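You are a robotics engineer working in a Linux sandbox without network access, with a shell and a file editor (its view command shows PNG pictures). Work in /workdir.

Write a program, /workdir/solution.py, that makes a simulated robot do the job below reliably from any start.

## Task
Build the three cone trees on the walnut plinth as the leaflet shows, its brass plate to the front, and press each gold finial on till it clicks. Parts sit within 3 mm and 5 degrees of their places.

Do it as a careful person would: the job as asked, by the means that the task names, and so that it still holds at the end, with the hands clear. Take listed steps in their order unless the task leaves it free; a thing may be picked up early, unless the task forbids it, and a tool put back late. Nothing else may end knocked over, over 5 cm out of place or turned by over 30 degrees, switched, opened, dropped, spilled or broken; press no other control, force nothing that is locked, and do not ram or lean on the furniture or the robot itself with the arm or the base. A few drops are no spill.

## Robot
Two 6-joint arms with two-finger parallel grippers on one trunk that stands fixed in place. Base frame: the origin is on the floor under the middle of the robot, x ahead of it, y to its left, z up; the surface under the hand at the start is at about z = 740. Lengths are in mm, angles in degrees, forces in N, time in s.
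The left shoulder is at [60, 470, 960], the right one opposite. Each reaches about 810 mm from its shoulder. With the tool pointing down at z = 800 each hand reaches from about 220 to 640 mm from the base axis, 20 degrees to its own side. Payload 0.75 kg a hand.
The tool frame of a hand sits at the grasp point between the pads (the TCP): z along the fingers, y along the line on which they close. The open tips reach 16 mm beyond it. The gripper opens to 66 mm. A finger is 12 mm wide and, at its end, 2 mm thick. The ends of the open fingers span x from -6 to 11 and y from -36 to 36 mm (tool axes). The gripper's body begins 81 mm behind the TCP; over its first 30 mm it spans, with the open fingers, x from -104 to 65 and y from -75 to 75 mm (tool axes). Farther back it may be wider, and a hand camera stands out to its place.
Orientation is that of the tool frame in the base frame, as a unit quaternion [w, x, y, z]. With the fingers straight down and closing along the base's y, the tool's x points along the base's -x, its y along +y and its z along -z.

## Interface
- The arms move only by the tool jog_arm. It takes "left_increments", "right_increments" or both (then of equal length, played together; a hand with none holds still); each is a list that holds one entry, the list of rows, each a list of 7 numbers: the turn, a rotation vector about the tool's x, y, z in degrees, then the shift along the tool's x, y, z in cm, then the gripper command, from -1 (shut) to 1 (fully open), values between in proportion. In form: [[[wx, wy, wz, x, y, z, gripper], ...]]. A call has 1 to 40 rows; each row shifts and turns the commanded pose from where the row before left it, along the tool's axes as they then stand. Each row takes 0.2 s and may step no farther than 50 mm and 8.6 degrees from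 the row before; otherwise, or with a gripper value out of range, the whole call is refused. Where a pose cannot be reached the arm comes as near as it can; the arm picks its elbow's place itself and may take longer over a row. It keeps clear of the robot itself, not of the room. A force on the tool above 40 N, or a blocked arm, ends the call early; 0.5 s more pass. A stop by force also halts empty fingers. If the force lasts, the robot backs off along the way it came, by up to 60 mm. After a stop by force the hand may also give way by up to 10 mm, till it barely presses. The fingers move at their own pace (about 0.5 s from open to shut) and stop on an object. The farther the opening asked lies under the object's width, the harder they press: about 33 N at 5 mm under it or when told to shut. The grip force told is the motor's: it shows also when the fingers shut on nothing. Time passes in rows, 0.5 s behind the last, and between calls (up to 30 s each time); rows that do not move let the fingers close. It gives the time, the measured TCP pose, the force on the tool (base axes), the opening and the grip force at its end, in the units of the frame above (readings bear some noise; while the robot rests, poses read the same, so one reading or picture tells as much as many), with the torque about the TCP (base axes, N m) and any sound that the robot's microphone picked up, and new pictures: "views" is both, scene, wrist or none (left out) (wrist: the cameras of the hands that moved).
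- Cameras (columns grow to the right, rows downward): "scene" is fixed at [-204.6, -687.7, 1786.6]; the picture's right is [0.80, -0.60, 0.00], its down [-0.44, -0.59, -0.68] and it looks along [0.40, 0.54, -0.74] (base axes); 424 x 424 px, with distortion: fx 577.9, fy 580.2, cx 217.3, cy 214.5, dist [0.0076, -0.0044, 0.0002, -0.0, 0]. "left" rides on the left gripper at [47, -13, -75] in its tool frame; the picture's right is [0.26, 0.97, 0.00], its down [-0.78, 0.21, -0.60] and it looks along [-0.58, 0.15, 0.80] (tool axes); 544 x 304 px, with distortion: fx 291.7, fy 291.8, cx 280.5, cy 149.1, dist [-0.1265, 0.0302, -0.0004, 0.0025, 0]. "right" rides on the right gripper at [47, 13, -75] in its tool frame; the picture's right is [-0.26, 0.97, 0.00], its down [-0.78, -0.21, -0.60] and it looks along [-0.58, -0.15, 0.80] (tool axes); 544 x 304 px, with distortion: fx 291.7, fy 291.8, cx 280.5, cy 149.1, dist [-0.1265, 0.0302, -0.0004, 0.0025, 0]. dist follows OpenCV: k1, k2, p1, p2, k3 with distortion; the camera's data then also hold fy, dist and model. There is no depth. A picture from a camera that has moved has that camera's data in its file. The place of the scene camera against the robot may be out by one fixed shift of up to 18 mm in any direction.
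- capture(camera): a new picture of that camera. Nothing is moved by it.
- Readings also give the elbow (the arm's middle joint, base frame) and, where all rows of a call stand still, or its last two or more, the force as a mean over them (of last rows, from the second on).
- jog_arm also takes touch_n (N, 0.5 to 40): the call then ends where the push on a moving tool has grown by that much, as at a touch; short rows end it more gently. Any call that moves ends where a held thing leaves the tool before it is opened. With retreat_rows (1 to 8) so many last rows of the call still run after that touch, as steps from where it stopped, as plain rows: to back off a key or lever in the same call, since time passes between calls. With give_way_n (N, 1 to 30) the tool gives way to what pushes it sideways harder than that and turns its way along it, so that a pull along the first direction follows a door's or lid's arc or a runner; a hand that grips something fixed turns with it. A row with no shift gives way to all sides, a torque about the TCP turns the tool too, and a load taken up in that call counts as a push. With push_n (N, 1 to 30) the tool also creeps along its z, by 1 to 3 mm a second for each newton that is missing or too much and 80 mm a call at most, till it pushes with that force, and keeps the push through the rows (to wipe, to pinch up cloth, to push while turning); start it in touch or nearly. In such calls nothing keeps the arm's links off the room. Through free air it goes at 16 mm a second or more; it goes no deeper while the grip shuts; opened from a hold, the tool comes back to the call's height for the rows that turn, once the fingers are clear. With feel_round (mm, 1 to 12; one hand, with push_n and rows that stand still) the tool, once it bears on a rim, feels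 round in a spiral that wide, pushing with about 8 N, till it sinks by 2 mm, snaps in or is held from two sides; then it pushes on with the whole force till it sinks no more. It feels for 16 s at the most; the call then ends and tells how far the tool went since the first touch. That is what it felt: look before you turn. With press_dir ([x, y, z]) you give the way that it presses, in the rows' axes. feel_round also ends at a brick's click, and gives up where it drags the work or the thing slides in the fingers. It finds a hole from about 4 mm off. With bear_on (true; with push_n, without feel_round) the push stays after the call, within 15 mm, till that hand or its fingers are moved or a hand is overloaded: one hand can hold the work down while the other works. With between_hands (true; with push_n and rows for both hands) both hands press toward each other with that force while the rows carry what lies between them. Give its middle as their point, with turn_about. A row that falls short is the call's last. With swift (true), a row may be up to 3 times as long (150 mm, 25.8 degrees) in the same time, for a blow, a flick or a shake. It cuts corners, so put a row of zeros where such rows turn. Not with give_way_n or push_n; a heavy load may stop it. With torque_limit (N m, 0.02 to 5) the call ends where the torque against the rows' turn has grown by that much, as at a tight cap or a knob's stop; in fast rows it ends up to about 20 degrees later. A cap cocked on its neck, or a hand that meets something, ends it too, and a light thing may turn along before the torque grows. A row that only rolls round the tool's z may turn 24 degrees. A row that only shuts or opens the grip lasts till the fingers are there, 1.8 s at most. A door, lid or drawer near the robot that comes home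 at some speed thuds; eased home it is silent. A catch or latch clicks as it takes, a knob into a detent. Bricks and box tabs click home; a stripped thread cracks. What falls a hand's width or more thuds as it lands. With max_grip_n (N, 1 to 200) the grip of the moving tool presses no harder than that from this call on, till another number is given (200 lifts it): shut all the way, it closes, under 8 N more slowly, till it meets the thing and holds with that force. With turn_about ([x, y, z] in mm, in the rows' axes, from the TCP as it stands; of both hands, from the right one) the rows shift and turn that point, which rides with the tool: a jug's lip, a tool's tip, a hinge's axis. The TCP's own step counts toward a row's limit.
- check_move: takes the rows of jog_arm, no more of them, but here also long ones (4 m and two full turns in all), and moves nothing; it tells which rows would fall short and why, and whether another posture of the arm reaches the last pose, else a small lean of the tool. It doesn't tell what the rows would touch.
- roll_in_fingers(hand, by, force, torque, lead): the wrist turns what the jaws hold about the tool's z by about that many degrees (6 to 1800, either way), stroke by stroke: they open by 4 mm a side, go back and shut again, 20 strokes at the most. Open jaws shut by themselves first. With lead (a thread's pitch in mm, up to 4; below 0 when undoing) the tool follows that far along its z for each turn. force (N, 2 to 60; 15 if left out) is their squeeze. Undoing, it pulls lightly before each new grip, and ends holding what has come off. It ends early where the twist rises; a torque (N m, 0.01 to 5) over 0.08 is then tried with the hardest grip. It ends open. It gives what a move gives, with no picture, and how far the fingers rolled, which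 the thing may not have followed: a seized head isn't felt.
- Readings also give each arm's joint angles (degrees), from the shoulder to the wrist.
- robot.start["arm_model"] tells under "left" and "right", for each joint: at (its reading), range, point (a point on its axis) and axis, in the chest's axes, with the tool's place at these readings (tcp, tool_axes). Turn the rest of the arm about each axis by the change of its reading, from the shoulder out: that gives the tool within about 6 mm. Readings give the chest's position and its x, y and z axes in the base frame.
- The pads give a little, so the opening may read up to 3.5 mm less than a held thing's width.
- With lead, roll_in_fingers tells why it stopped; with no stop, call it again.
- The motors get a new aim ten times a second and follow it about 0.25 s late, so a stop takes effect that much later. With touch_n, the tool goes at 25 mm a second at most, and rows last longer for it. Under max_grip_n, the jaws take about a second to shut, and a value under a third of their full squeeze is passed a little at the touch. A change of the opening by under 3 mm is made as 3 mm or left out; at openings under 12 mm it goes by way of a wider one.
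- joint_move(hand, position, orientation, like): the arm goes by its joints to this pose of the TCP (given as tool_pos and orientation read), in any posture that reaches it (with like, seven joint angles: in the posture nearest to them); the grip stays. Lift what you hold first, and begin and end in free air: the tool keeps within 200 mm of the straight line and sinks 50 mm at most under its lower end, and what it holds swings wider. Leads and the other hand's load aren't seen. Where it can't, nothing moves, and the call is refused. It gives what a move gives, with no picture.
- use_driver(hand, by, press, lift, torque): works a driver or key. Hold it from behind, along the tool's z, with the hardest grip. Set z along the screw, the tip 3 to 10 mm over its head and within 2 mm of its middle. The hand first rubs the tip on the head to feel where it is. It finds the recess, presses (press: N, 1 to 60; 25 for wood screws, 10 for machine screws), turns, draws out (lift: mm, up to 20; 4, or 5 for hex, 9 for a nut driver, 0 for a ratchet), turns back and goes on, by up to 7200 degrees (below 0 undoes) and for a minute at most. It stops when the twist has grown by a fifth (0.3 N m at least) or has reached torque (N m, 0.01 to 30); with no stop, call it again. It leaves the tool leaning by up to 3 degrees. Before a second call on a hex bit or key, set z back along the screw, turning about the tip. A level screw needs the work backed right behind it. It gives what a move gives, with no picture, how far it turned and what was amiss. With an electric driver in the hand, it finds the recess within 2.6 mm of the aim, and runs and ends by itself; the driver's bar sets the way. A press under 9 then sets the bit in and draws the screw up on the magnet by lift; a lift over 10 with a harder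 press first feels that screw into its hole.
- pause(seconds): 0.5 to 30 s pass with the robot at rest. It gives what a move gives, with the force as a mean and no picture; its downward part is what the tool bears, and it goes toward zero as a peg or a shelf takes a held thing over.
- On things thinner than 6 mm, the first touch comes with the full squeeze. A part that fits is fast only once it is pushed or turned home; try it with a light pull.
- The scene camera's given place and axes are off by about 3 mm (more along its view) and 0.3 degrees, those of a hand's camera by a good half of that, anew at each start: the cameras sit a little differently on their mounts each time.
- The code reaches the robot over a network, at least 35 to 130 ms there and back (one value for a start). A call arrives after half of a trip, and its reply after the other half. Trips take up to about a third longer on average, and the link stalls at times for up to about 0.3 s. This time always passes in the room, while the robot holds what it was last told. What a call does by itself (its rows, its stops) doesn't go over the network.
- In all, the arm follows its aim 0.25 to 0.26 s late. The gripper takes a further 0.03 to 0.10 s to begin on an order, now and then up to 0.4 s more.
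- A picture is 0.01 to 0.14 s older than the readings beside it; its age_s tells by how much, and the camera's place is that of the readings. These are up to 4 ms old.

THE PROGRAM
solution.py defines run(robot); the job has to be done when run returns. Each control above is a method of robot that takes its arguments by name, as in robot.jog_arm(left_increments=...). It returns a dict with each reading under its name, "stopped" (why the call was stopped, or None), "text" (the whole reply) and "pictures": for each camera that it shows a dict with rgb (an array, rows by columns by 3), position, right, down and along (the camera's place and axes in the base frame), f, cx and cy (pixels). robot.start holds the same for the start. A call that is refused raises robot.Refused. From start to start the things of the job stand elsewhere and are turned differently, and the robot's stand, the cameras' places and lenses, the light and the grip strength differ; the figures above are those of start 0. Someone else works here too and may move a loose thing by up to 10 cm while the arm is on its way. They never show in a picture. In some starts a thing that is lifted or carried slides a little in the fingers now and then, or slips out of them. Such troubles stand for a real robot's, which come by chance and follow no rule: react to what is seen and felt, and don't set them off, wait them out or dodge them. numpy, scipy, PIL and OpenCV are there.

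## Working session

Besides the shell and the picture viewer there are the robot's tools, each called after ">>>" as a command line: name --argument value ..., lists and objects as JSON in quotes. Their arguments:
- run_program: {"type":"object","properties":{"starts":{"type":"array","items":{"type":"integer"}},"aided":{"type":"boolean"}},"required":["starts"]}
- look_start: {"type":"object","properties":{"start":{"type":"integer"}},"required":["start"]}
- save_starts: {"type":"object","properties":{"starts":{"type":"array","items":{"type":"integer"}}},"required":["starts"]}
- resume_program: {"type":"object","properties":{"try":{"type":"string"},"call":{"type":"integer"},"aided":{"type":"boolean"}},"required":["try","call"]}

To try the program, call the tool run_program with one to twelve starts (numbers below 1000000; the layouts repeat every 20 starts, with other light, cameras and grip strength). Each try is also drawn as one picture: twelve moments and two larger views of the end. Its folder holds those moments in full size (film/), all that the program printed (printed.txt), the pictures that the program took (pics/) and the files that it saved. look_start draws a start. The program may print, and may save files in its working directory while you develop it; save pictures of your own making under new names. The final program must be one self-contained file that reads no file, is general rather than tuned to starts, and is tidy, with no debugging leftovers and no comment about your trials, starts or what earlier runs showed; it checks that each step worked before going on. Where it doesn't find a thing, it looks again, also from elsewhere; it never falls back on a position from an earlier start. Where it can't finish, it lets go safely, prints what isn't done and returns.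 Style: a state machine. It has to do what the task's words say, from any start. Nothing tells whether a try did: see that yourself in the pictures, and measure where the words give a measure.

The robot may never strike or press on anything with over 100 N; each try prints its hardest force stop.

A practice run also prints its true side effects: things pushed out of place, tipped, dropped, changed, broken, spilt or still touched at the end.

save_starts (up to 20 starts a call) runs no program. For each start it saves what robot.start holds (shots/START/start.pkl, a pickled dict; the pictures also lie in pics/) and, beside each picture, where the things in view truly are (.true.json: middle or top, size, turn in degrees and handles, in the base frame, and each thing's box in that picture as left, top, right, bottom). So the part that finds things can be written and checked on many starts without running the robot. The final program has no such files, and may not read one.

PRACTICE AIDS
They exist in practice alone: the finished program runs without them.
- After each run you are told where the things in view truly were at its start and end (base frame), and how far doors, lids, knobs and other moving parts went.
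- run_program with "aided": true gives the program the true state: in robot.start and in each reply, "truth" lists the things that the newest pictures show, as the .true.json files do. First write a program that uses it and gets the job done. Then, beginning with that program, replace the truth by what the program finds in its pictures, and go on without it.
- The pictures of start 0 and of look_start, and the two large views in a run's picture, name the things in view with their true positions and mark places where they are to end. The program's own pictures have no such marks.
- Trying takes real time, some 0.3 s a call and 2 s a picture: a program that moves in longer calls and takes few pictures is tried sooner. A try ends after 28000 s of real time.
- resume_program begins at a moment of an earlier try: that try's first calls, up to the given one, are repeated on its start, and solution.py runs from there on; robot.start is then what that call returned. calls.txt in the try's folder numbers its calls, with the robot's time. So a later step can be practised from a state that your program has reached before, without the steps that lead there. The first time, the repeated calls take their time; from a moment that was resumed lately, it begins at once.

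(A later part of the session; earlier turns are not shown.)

>>> run_program --starts '[128,125,203,91210,5002,129,215,104]' --aided true

```text
start 128: the program ran to its end; ended at 710 s after 489 calls; force stops 0; side effects: none; picture: runs/050_start128/film.png
truly, at the start (base frame, mm): medium rod middle [490.0, -80.0, 832.0], turned -90.0 degrees; wooden spool middle [448.0, 13.0, 763.0], turned 95.0 degrees; medium disc middle [240.0, 235.0, 756.0], turned -90.0 degrees; striped tree cone middle [359.0, -245.0, 796.0], turned 129.0 degrees; daisy collar middle [459.0, 401.0, 756.0], turned -84.0 degrees; long rod middle [490.0, 60.0, 842.0], turned -90.0 degrees; wooden spool middle [508.0, -146.0, 763.0], turned 153.0 degrees; large disc middle [519.0, 250.0, 756.0], turned -40.0 degrees; paisley tree cone middle [475.0, -265.0, 806.0], turned -20.0 degrees; daisy collar middle [311.0, 324.0, 756.0], turned -155.0 degrees; short rod middle [490.0, -10.0, 822.0], turned -90.0 degrees; small disc middle [356.0, 209.0, 756.0], turned -107.0 degrees; brocade tree cone middle [259.0, -252.0, 786.0], turned -175.0 degrees; daisy collar middle [359.0, 446.0, 755.0], turned -39.0 degrees; gold finial middle [445.0, -380.0, 761.0], turned -90.0 degrees; gold finial middle [355.0, -363.0, 757.0], turned 135.0 degrees
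truly, at the end (base frame, mm): medium rod middle [353.0, 94.0, 838.0], turned -141.0 degrees; wooden spool middle [446.0, 11.0, 763.0], turned 95.0 degrees; medium disc middle [239.0, 234.0, 756.0], turned -90.0 degrees; striped tree cone middle [356.0, -246.0, 796.0], turned 128.0 degrees; daisy collar middle [459.0, 399.0, 756.0], turned -84.0 degrees; long rod middle [353.0, -11.0, 848.0], turned -101.0 degrees; wooden spool middle [506.0, -148.0, 763.0], turned 153.0 degrees; large disc middle [518.0, 248.0, 756.0], turned -40.0 degrees; paisley tree cone middle [472.0, -267.0, 806.0], turned -20.0 degrees; daisy collar middle [310.0, 323.0, 756.0], turned -155.0 degrees; short rod middle [352.0, -116.0, 828.0], turned -59.0 degrees; wooden spool middle [228.0, -51.0, 763.0], turned -90.0 degrees; small disc middle [355.0, 207.0, 756.0], turned -107.0 degrees; brocade tree cone middle [256.0, -253.0, 786.0], turned -175.0 degrees; daisy collar middle [359.0, 445.0, 755.0], turned -39.0 degrees; gold finial middle [353.0, -11.0, 949.0], turned 168.0 degrees
trouble: the finial was not seen where it had been
trouble: the right arm stopped early: stopped in row 2 (right hand): the held thing left the tool; the commanded pose is now the measured one
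[1, 3, 1] {0, 2}
built [2, 2, 2] calls 489 cpu 45 MB 311

start 125: the program ran to its end; ended at 633 s after 419 calls; force stops 0; side effects: none; picture: runs/050_start125/film.png
truly, at the start (base frame, mm): medium rod middle [490.0, -30.0, 832.0], turned -90.0 degrees; wooden spool middle [462.0, -107.0, 763.0], turned -128.0 degrees; medium disc middle [240.0, 285.0, 756.0], turned -90.0 degrees; striped tree cone middle [355.0, -215.0, 796.0], turned -90.0 degrees; daisy collar middle [523.0, 427.0, 756.0], turned -9.0 degrees; long rod middle [490.0, 110.0, 842.0], turned -90.0 degrees; wooden spool middle [468.0, 190.0, 763.0], turned -71.0 degrees; large disc middle [480.0, 309.0, 756.0], turned 28.0 degrees; paisley tree cone middle [485.0, -243.0, 806.0], turned -136.0 degrees; daisy collar middle [372.0, 473.0, 756.0], turned -124.0 degrees; short rod middle [490.0, 40.0, 822.0], turned -90.0 degrees; wooden spool middle [248.0, -41.0, 763.0], turned 17.0 degrees; small disc middle [371.0, 324.0, 756.0], turned -120.0 degrees; brocade tree cone middle [268.0, -223.0, 786.0], turned -124.0 degrees; daisy collar middle [265.0, 412.0, 756.0], turned -102.0 degrees; gold finial middle [337.0, -336.0, 757.0], turned 6.0 degrees
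truly, at the end (base frame, mm): medium rod middle [355.0, 143.0, 838.0], turned -78.0 degrees; wooden spool middle [462.0, -107.0, 763.0], turned -128.0 degrees; medium disc middle [240.0, 285.0, 756.0], turned -90.0 degrees; striped tree cone middle [355.0, -215.0, 796.0], turned -90.0 degrees; daisy collar middle [523.0, 427.0, 756.0], turned -9.0 degrees; long rod middle [355.0, 38.0, 848.0], turned -104.0 degrees; wooden spool middle [468.0, 190.0, 763.0], turned -71.0 degrees; paisley tree cone middle [485.0, -243.0, 806.0], turned -136.0 degrees; daisy collar middle [372.0, 473.0, 756.0], turned -124.0 degrees; short rod middle [355.0, -67.0, 828.0], turned -122.0 degrees; wooden spool middle [248.0, -41.0, 763.0], turned 17.0 degrees; small disc middle [371.0, 324.0, 756.0], turned -120.0 degrees; brocade tree cone middle [268.0, -223.0, 786.0], turned -124.0 degrees; daisy collar middle [265.0, 412.0, 756.0], turned -102.0 degrees; gold finial middle [355.0, 38.0, 948.0], turned -91.0 degrees; gold finial middle [355.0, 144.0, 928.0], turned 169.0 degrees
trouble: the fingers missed the finial
trouble: the left arm stopped early: stopped in row 4 (left hand): the held thing left the tool; the commanded pose is now the measured one
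[1, 1, 1] {0, 1, 2}
built [2, 2, 2] calls 419 cpu 41 MB 307

start 203: the program ran to its end; ended at 427 s after 312 calls; force stops 0; side effects: none; picture: runs/050_start203/film.png
truly, at the start (base frame, mm): medium rod middle [590.0, -80.0, 832.0], turned -90.0 degrees; wooden spool middle [598.0, 172.0, 763.0], turned 2.0 degrees; medium disc middle [340.0, 235.0, 756.0], turned -90.0 degrees; striped tree cone middle [455.0, -265.0, 796.0], turned -90.0 degrees; daisy collar middle [555.0, 360.0, 756.0], turned -90.0 degrees; long rod middle [590.0, 60.0, 842.0], turned -90.0 degrees; wooden spool middle [373.0, 168.0, 763.0], turned 89.0 degrees; large disc middle [606.0, 250.0, 756.0], turned 75.0 degrees; paisley tree cone middle [578.0, -285.0, 806.0], turned 120.0 degrees; daisy collar middle [466.0, 390.0, 756.0], turned -45.0 degrees; short rod middle [590.0, -10.0, 822.0], turned -90.0 degrees; wooden spool middle [504.0, 193.0, 763.0], turned 157.0 degrees; small disc middle [473.0, 267.0, 756.0], turned -73.0 degrees; brocade tree cone middle [364.0, -281.0, 786.0], turned -2.0 degrees; daisy collar middle [369.0, 333.0, 756.0], turned -2.0 degrees; gold finial middle [545.0, -380.0, 761.0], turned -90.0 degrees
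truly, at the end (base frame, mm): medium rod middle [455.0, 96.0, 838.0], turned -77.0 degrees; wooden spool middle [597.0, 171.0, 763.0], turned 2.0 degrees; medium disc middle [339.0, 234.0, 756.0], turned -90.0 degrees; striped tree cone middle [453.0, -266.0, 796.0], turned -90.0 degrees; daisy collar middle [555.0, 359.0, 756.0], turned -90.0 degrees; long rod middle [455.0, -9.0, 848.0], turned -92.0 degrees; wooden spool middle [429.0, 203.0, 763.0], turned 88.0 degrees; large disc middle [605.0, 249.0, 756.0], turned 74.0 degrees; paisley tree cone middle [576.0, -286.0, 806.0], turned 119.0 degrees; daisy collar middle [466.0, 389.0, 756.0], turned -46.0 degrees; short rod middle [455.0, -114.0, 828.0], turned -170.0 degrees; wooden spool middle [503.0, 192.0, 763.0], turned 157.0 degrees; small disc middle [472.0, 266.0, 756.0], turned -73.0 degrees; brocade tree cone middle [362.0, -282.0, 786.0], turned -2.0 degrees; daisy collar middle [369.0, 332.0, 756.0], turned -2.0 degrees; gold finial middle [455.0, -9.0, 948.0], turned -23.0 degrees
[1, 0, 1] {0, 1, 2}
built [2, 2, 2] calls 312 cpu 21 MB 272

start 91210: the program ran to its end; ended at 459 s after 336 calls; force stops 0; side effects: none; picture: runs/050_start91210/film.png
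truly, at the start (base frame, mm): medium rod middle [540.0, -30.0, 832.0], turned -90.0 degrees; wooden spool middle [497.0, 22.0, 763.0], turned 2.0 degrees; medium disc middle [290.0, 285.0, 756.0], turned -90.0 degrees; striped tree cone middle [405.0, -215.0, 796.0], turned -90.0 degrees; daisy collar middle [520.0, 377.0, 756.0], turned 20.0 degrees; long rod middle [540.0, 110.0, 842.0], turned -90.0 degrees; wooden spool middle [301.0, 165.0, 763.0], turned 30.0 degrees; large disc middle [499.0, 282.0, 756.0], turned -167.0 degrees; paisley tree cone middle [525.0, -215.0, 806.0], turned -20.0 degrees; daisy collar middle [431.0, 434.0, 756.0], turned 26.0 degrees; short rod middle [540.0, 40.0, 822.0], turned -90.0 degrees; wooden spool middle [569.0, -113.0, 763.0], turned -141.0 degrees; small disc middle [391.0, 330.0, 756.0], turned -173.0 degrees; brocade tree cone middle [290.0, -215.0, 786.0], turned 50.0 degrees; daisy collar middle [305.0, 410.0, 756.0], turned -90.0 degrees; gold finial middle [495.0, -330.0, 761.0], turned -90.0 degrees
truly, at the end (base frame, mm): medium rod middle [405.0, 144.0, 838.0], turned -153.0 degrees; wooden spool middle [497.0, 22.0, 763.0], turned 2.0 degrees; medium disc middle [290.0, 285.0, 756.0], turned -90.0 degrees; striped tree cone middle [405.0, -215.0, 796.0], turned -90.0 degrees; daisy collar middle [520.0, 377.0, 756.0], turned 20.0 degrees; long rod middle [405.0, 39.0, 848.0], turned -107.0 degrees; wooden spool middle [301.0, 165.0, 763.0], turned 30.0 degrees; large disc middle [499.0, 282.0, 756.0], turned -167.0 degrees; paisley tree cone middle [525.0, -215.0, 806.0], turned -20.0 degrees; daisy collar middle [431.0, 434.0, 756.0], turned 26.0 degrees; short rod middle [405.0, -66.0, 828.0],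 turned -52.0 degrees; wooden spool middle [569.0, -113.0, 763.0], turned -141.0 degrees; small disc middle [391.0, 330.0, 756.0], turned -173.0 degrees; brocade tree cone middle [290.0, -215.0, 786.0], turned 50.0 degrees; daisy collar middle [305.0, 410.0, 756.0], turned -90.0 degrees; gold finial middle [405.0, 39.0, 948.0], turned -94.0 degrees
[1, 1, 1] {0, 1, 2}
built [2, 2, 2] calls 336 cpu 22 MB 268

start 5002: the program ran to its end; ended at 454 s after 334 calls; force stops 0; side effects: none; picture: runs/050_start5002/film.png
truly, at the start (base frame, mm): medium rod middle [540.0, -130.0, 832.0], turned -90.0 degrees; wooden spool middle [295.0, 52.0, 763.0], turned 178.0 degrees; medium disc middle [290.0, 185.0, 756.0], turned -90.0 degrees; striped tree cone middle [405.0, -315.0, 796.0], turned -90.0 degrees; daisy collar middle [511.0, 363.0, 756.0], turned -4.0 degrees; long rod middle [540.0, 10.0, 842.0], turned -90.0 degrees; wooden spool middle [302.0, -169.0, 763.0], turned -150.0 degrees; large disc middle [538.0, 167.0, 756.0], turned -123.0 degrees; paisley tree cone middle [525.0, -315.0, 806.0], turned -20.0 degrees; daisy collar middle [417.0, 343.0, 756.0], turned 151.0 degrees; short rod middle [540.0, -60.0, 822.0], turned -90.0 degrees; wooden spool middle [312.0, -35.0, 763.0], turned 20.0 degrees; small disc middle [571.0, 276.0, 756.0], turned -112.0 degrees; brocade tree cone middle [290.0, -315.0, 786.0], turned 50.0 degrees; daisy collar middle [330.0, 322.0, 756.0], turned 78.0 degrees; gold finial middle [476.0, -415.0, 757.0], turned 108.0 degrees
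truly, at the end (base frame, mm): medium rod middle [406.0, 45.0, 838.0], turned -125.0 degrees; wooden spool middle [295.0, 52.0, 763.0], turned 178.0 degrees; medium disc middle [290.0, 185.0, 756.0], turned -90.0 degrees; striped tree cone middle [404.0, -315.0, 796.0], turned -90.0 degrees; daisy collar middle [511.0, 363.0, 756.0], turned -4.0 degrees; long rod middle [405.0, -60.0, 848.0], turned -97.0 degrees; wooden spool middle [301.0, -169.0, 763.0], turned -150.0 degrees; large disc middle [538.0, 166.0, 756.0], turned -123.0 degrees; paisley tree cone middle [524.0, -315.0, 806.0], turned -20.0 degrees; daisy collar middle [417.0, 343.0, 756.0], turned 151.0 degrees; short rod middle [406.0, -165.0, 828.0], turned -30.0 degrees; wooden spool middle [311.0, -35.0, 763.0], turned 20.0 degrees; small disc middle [571.0, 275.0, 756.0], turned -112.0 degrees; brocade tree cone middle [289.0, -315.0, 786.0], turned 50.0 degrees; daisy collar middle [330.0, 322.0, 756.0], turned 78.0 degrees; gold finial middle [405.0, -60.0, 948.0], turned -146.0 degrees
[1, 1, 1] {0, 1, 2}
built [2, 2, 2] calls 334 cpu 22 MB 293

start 129: the program ran to its end; ended at 687 s after 451 calls; force stops 0; side effects: none; picture: runs/050_start129/film.png
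truly, at the start (base frame, mm): medium rod middle [540.0, 20.0, 832.0], turned -90.0 degrees; wooden spool middle [317.0, 225.0, 763.0], turned 140.0 degrees; medium disc middle [290.0, 335.0, 756.0], turned -90.0 degrees; striped tree cone middle [385.0, -176.0, 796.0], turned -1.0 degrees; daisy collar middle [554.0, 523.0, 756.0], turned -172.0 degrees; long rod middle [540.0, 160.0, 842.0], turned -90.0 degrees; wooden spool middle [544.0, 247.0, 763.0], turned 28.0 degrees; large disc middle [512.0, 408.0, 756.0], turned 12.0 degrees; paisley tree cone middle [525.0, -165.0, 806.0], turned -20.0 degrees; daisy collar middle [374.0, 436.0, 756.0], turned -179.0 degrees; short rod middle [540.0, 90.0, 822.0], turned -90.0 degrees; wooden spool middle [301.0, -76.0, 763.0], turned 168.0 degrees; small disc middle [399.0, 349.0, 756.0], turned -157.0 degrees; brocade tree cone middle [290.0, -165.0, 786.0], turned 50.0 degrees; daisy collar middle [451.0, 527.0, 756.0], turned 172.0 degrees; gold finial middle [495.0, -280.0, 761.0], turned -90.0 degrees
truly, at the end (base frame, mm): medium rod middle [405.0, 195.0, 838.0], turned -155.0 degrees; wooden spool middle [317.0, 225.0, 763.0], turned 140.0 degrees; medium disc middle [290.0, 335.0, 756.0], turned -90.0 degrees; striped tree cone middle [385.0, -176.0, 796.0], turned -1.0 degrees; daisy collar middle [554.0, 523.0, 756.0], turned -172.0 degrees; long rod middle [404.0, 90.0, 848.0], turned -113.0 degrees; wooden spool middle [544.0, 247.0, 763.0], turned 28.0 degrees; large disc middle [512.0, 408.0, 756.0], turned 12.0 degrees; paisley tree cone middle [464.0, -149.0, 806.0], turned -19.0 degrees; daisy collar middle [374.0, 436.0, 756.0], turned -179.0 degrees; short rod middle [403.0, -15.0, 828.0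], turned -112.0 degrees; wooden spool middle [301.0, -76.0, 763.0], turned 168.0 degrees; small disc middle [399.0, 349.0, 756.0], turned -157.0 degrees; brocade tree cone middle [290.0, -165.0, 786.0], turned 50.0 degrees; daisy collar middle [451.0, 527.0, 756.0], turned 172.0 degrees; gold finial middle [404.0, -15.0, 909.0], turned -93.0 degrees
trouble: the right arm stopped early: stopped in row 2 (right hand): the held thing left the tool; the commanded pose is now the measured one
trouble: the right arm stopped early: stopped in row 2 (right hand): the held thing left the tool; the commanded pose is now the measured one
[3, 1, 1] {1, 2}
built [2, 2, 2] calls 451 cpu 43 MB 322

start 215: the program ran to its end; ended at 650 s after 454 calls; force stops 0; side effects: none; picture: runs/050_start215/film.png
truly, at the start (base frame, mm): medium rod middle [540.0, -30.0, 832.0], turned -90.0 degrees; wooden spool middle [323.0, 129.0, 763.0], turned 0.0 degrees; medium disc middle [290.0, 285.0, 756.0], turned -90.0 degrees; striped tree cone middle [406.0, -226.0, 796.0], turned -99.0 degrees; daisy collar middle [540.0, 365.0, 756.0], turned -133.0 degrees; long rod middle [540.0, 110.0, 842.0], turned -90.0 degrees; wooden spool middle [280.0, 70.0, 763.0], turned -90.0 degrees; large disc middle [523.0, 258.0, 756.0], turned -117.0 degrees; paisley tree cone middle [537.0, -238.0, 806.0], turned 38.0 degrees; daisy collar middle [433.0, 477.0, 756.0], turned 19.0 degrees; short rod middle [540.0, 40.0, 822.0], turned -90.0 degrees; wooden spool middle [316.0, -69.0, 763.0], turned 38.0 degrees; small disc middle [414.0, 315.0, 756.0], turned -98.0 degrees; brocade tree cone middle [290.0, -215.0, 786.0], turned 50.0 degrees; daisy collar middle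 [337.0, 456.0, 756.0], turned -7.0 degrees; gold finial middle [495.0, -330.0, 761.0], turned -90.0 degrees
truly, at the end (base frame, mm): medium rod middle [405.0, 143.0, 838.0], turned -38.0 degrees; wooden spool middle [323.0, 129.0, 763.0], turned 0.0 degrees; medium disc middle [290.0, 285.0, 756.0], turned -90.0 degrees; striped tree cone middle [406.0, -226.0, 796.0], turned -99.0 degrees; daisy collar middle [540.0, 365.0, 756.0], turned -133.0 degrees; long rod middle [404.0, 38.0, 848.0], turned -121.0 degrees; wooden spool middle [280.0, 70.0, 763.0], turned -90.0 degrees; large disc middle [523.0, 258.0, 756.0], turned -117.0 degrees; paisley tree cone middle [537.0, -238.0, 806.0], turned 38.0 degrees; daisy collar middle [433.0, 477.0, 756.0], turned 19.0 degrees; wooden spool middle [316.0, -69.0, 763.0], turned 38.0 degrees; small disc middle [414.0, 315.0, 756.0], turned -98.0 degrees; brocade tree cone middle [290.0, -215.0, 786.0], turned 50.0 degrees; daisy collar middle [337.0, 456.0, 756.0], turned -7.0 degrees; gold finial middle [404.0, 39.0, 948.0], turned -104.0 degrees; gold finial middle [405.0, 143.0, 928.0], turned 175.0 degrees
trouble: the left arm stopped early: stopped in row 4 (left hand): the held thing left the tool; the commanded pose is now the measured one
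trouble: the right arm stopped early: stopped in row 2 (right hand): the held thing left the tool; the commanded pose is now the measured one
[1, 3, 1] {0, 1, 2}
built [2, 2, 2] calls 454 cpu 42 MB 280

start 104: the program ran to its end; ended at 547 s after 383 calls; force stops 0; side effects: none; picture: runs/050_start104/film.png
truly, at the start (base frame, mm): medium rod middle [540.0, -30.0, 832.0], turned -90.0 degrees; wooden spool middle [298.0, 120.0, 763.0], turned -2.0 degrees; medium disc middle [290.0, 285.0, 756.0], turned -90.0 degrees; striped tree cone middle [405.0, -215.0, 796.0], turned -90.0 degrees; daisy collar middle [513.0, 451.0, 756.0], turned 31.0 degrees; long rod middle [540.0, 110.0, 842.0], turned -90.0 degrees; wooden spool middle [280.0, 70.0, 763.0], turned -90.0 degrees; large disc middle [567.0, 291.0, 756.0], turned 47.0 degrees; paisley tree cone middle [543.0, -242.0, 806.0], turned 84.0 degrees; daisy collar middle [422.0, 427.0, 756.0], turned 89.0 degrees; short rod middle [540.0, 40.0, 822.0], turned -90.0 degrees; wooden spool middle [301.0, -122.0, 763.0], turned -45.0 degrees; small disc middle [406.0, 326.0, 756.0], turned -5.0 degrees; brocade tree cone middle [290.0, -215.0, 786.0], turned 50.0 degrees; daisy collar middle [305.0, 410.0, 756.0], turned -90.0 degrees; gold finial middle [495.0, -330.0, 761.0], turned -90.0 degrees
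truly, at the end (base frame, mm): medium rod middle [405.0, 145.0, 838.0], turned -159.0 degrees; wooden spool middle [298.0, 120.0, 763.0], turned -2.0 degrees; medium disc middle [290.0, 285.0, 756.0], turned -90.0 degrees; striped tree cone middle [405.0, -215.0, 796.0], turned -90.0 degrees; long rod middle [405.0, 41.0, 848.0], turned -116.0 degrees; wooden spool middle [280.0, 70.0, 763.0], turned -90.0 degrees; large disc middle [567.0, 291.0, 756.0], turned 47.0 degrees; paisley tree cone middle [543.0, -242.0, 806.0], turned 84.0 degrees; daisy collar middle [422.0, 427.0, 756.0], turned 89.0 degrees; wooden spool middle [301.0, -122.0, 763.0], turned -45.0 degrees; small disc middle [406.0, 326.0, 756.0], turned -5.0 degrees; brocade tree cone middle [290.0, -215.0, 786.0], turned 50.0 degrees; daisy collar middle [305.0, 410.0, 756.0], turned -90.0 degrees; gold finial middle [405.0, 41.0, 948.0], turned -94.0 degrees; gold finial middle [405.0, 146.0, 928.0], turned 140.0 degrees
trouble: the left arm stopped early: stopped in row 3 (left hand): the held thing left the tool; the commanded pose is now the measured one
[1, 1, 1] {0, 1, 2}
built [2, 2, 2] calls 383 cpu 33 MB 322
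```

```bash
cd /workdir && ls && ls runs | tail -12 && cat build.sh && wc -l src/*.py
```

```text
__pycache__
build.sh
dev
pics
resume.sh
runs
shots
solution.py
src
start0
tmp
tools_m.py
049_start73408
049_start73414
049_start91207
049_start91210
050_start104
050_start125
050_start128
050_start129
050_start203
050_start215
050_start5002
050_start91210
#!/bin/bash
cd /workdir; cat src/*.py > solution.py; [ "$1" = final ] || cat dev/wrap.py >> solution.py; python3 -m py_compile solution.py && python3 -m pyflakes solution.py 2>/dev/null | head
    96 src/10_geometry.py
    93 src/20_arm.py
    32 src/25_gripper.py
    92 src/30_view.py
    97 src/35_shape.py
   135 src/37_parts.py
   118 src/40_fit.py
    44 src/42_holes.py
   126 src/44_calibrate.py
   250 src/46_find.py
   160 src/50_hand.py
   287 src/55_scene.py
   117 src/60_plan.py
   121 src/65_hold.py
   538 src/70_job.py
  2306 total
```

```bash
cd /workdir && cat src/65_hold.py
```

```text
# ----------------------------------------------------------------------------- a part in the hand

IN_HAND = (0.8, 0.7, 0.8, 0.4, 0.8, 0.4)
SLID = (4.0, 0.7, 4.0, 1.0, 6.0, 1.0)
# Offsets to try at a mouth: along the camera's line of sight, which it judges worst, and across it.
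PECKS = [(0, 0), (1.4, 0), (-1.4, 0), (0, 1.3), (0, -1.3), (2.9, 0), (-2.9, 0)]


class Hold:
    """A part in a hand's fingers; its moves are those of the part's foot."""

    def __init__(self, hand, part):
        self.hand, self.kind = hand, part.kind
        self.rot, pos = hand.pose()
        pose = part.pose.within(self.rot, pos)
        axis = unit(pose.axis * [1, 0, 1])
        self.gripped = Pose(pose.at(self.kind.grip) * [1, 0, 1] - self.kind.grip * axis, axis)
        self.load = Part(self.kind, self.gripped)

    def look(self):
        """A picture, in which the part's place in the fingers is measured anew."""
        view = self.hand.look()
        shape, views, pivot = self.kind.shape, [view.from_tool()], self.kind.grip
        pose, support = fit_pose(shape, self.gripped, views, IN_HAND, pivot)
        swings = [0] if support > 0.38 else range(-45, 46, 15) if support > 0.12 else range(-90, 91, 15)
        guesses = [self.gripped.stepped(np.array([0, 0, 0, 0, swing, 0.0]), pivot) for swing in swings]
        slid, better = best_fit(shape, guesses, views, SLID, pivot)
        if better > max(support + 0.12, 0.35):
            pose = self.gripped = slid
        self.load.pose = pose
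        self.hand.view = view.past(Solid(self.load.surface()), *view.tool)
        return self.hand.view

    def firm(self):
        """Whether the fingers' opening tells that the part is between them."""
        return abs(self.hand.opening - self.kind.width) < 4.8

    def pose(self):
        return self.load.pose.moved(*self.hand.pose())

    def check(self, axis=UP):
        """Looks at the part, and aims the tool so that the part's axis is the given one."""
        view = self.look()
        now = self.rot @ self.load.pose.axis
        tilt = angle_between(now, axis)
        if not self.firm() or tilt > (3 if self.kind.role == "rod" else 12):
            raise Trouble(f"the {self.kind.name} has slid in the fingers")
        if tilt > 0.7:
            self.rot = turn(tilt * unit(np.cross(now, axis))) @ self.rot
        return view

    def tool_place(self, foot):
        return foot - self.rot @ self.load.pose.foot

    def move(self, foot, **options):
        self.hand.slide(self.rot, self.tool_place(foot), **options)

    def rise(self, height):
        """Draws the part straight up till its foot is at that height."""
        foot = self.pose().foot
        for z in np.linspace(foot[2], height, max(int((height - foot[2]) / 10), 0) + 2)[1:]:
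            self.move(foot * [1, 1, 0] + z * UP, step=5.0)

    def sink(self, start, end, step, patience):
        """Works the foot down a line to its end; False once it makes no headway so many times."""
        aim = lowest = self.pose().foot[2]
        stalls, strain = 0, np.zeros(6)
        while lowest > end[2] and stalls < patience:
            urge = 2.0 * max(stalls - 1, 0)
            aim = max(aim - step, lowest - max(step, 6) - urge, end[2] - 3.5 - urge)
            foot = end + (start - end) * np.clip((aim - end[2]) / (start[2] - end[2]), 0, 1)
            self.move(foot * [1, 1, 0] + aim * UP, step=5.0, free=False)
            height = self.pose().foot[2]
            reached, wanted = (self.hand.joints(self.rot, self.tool_place(foot * [1, 1, 0] + z * UP)) for z in (height, aim))
            made_up = self.hand.make_up(0.45, (wanted - reached) * np.clip(1 - (lowest - height) / step, 0, 1))
            stalls = stalls + (height > aim + 3) if height > lowest - 0.8 else 0
            strain = strain + made_up if stalls else np.zeros(6)
            lowest = min(lowest, height)
        self.hand.lead = self.hand.lead + strain
        return lowest <= end[2]

    def enter(self, mouth):
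        """Pecks about a mouth till the foot passes it; gives the place at which it did."""
        self.move(mouth + min(self.pose().foot[2] - mouth[2], 8) * UP)
        for along, across in PECKS:
            spot = mouth + along * np.cross(self.rot[:, 1], UP) + across * self.rot[:, 1] * [1, 1, 0]
            for above in (5, 2.5):
                self.move(spot + above * UP)
            if self.sink(spot, spot - 4 * UP, 2.5, 3):
                return spot - 4 * UP
            self.move(spot + 5 * UP, free=False)
            self.check()
        raise Trouble(f"the {self.kind.name} did not go on")

    def set_down(self, start, seat):
        """Lowers the part till it is on its seat or bears on something; gives its height over the seat."""
        near = seat + (start - seat) * min(0.9, 8 / (start[2] - seat[2]))
        if self.sink(start, near, 8, 5):
            self.sink(near, seat + UP, 2.5, 2)
        return self.pose().foot[2] - seat[2]

    def press(self, seat, hardest, slack):
        """Pushes the part down ever harder, till something is heard or the fingers slide down it by slack."""
        hand, aim = self.hand, self.tool_place(seat)
        with contextlib.suppress(Trouble):
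            for forces in np.linspace(0, hardest, 25)[1:].reshape(-1, 2):
                hand.push(self.rot, aim, self.load.pose.at(self.kind.grip), forces)
                stray = self.pose().foot - seat
                if hand.heard or stray[2] < -slack:
                    break
                aim = aim - stray / 2
        hand.relax()

    def centre(self, foot):
        """Corrects till the foot hangs just at a place."""
        for _ in range(12):
            if np.linalg.norm((self.pose().foot - foot) * [1, 1, 0.3]) < 0.7:
                break
            self.move(foot)
```

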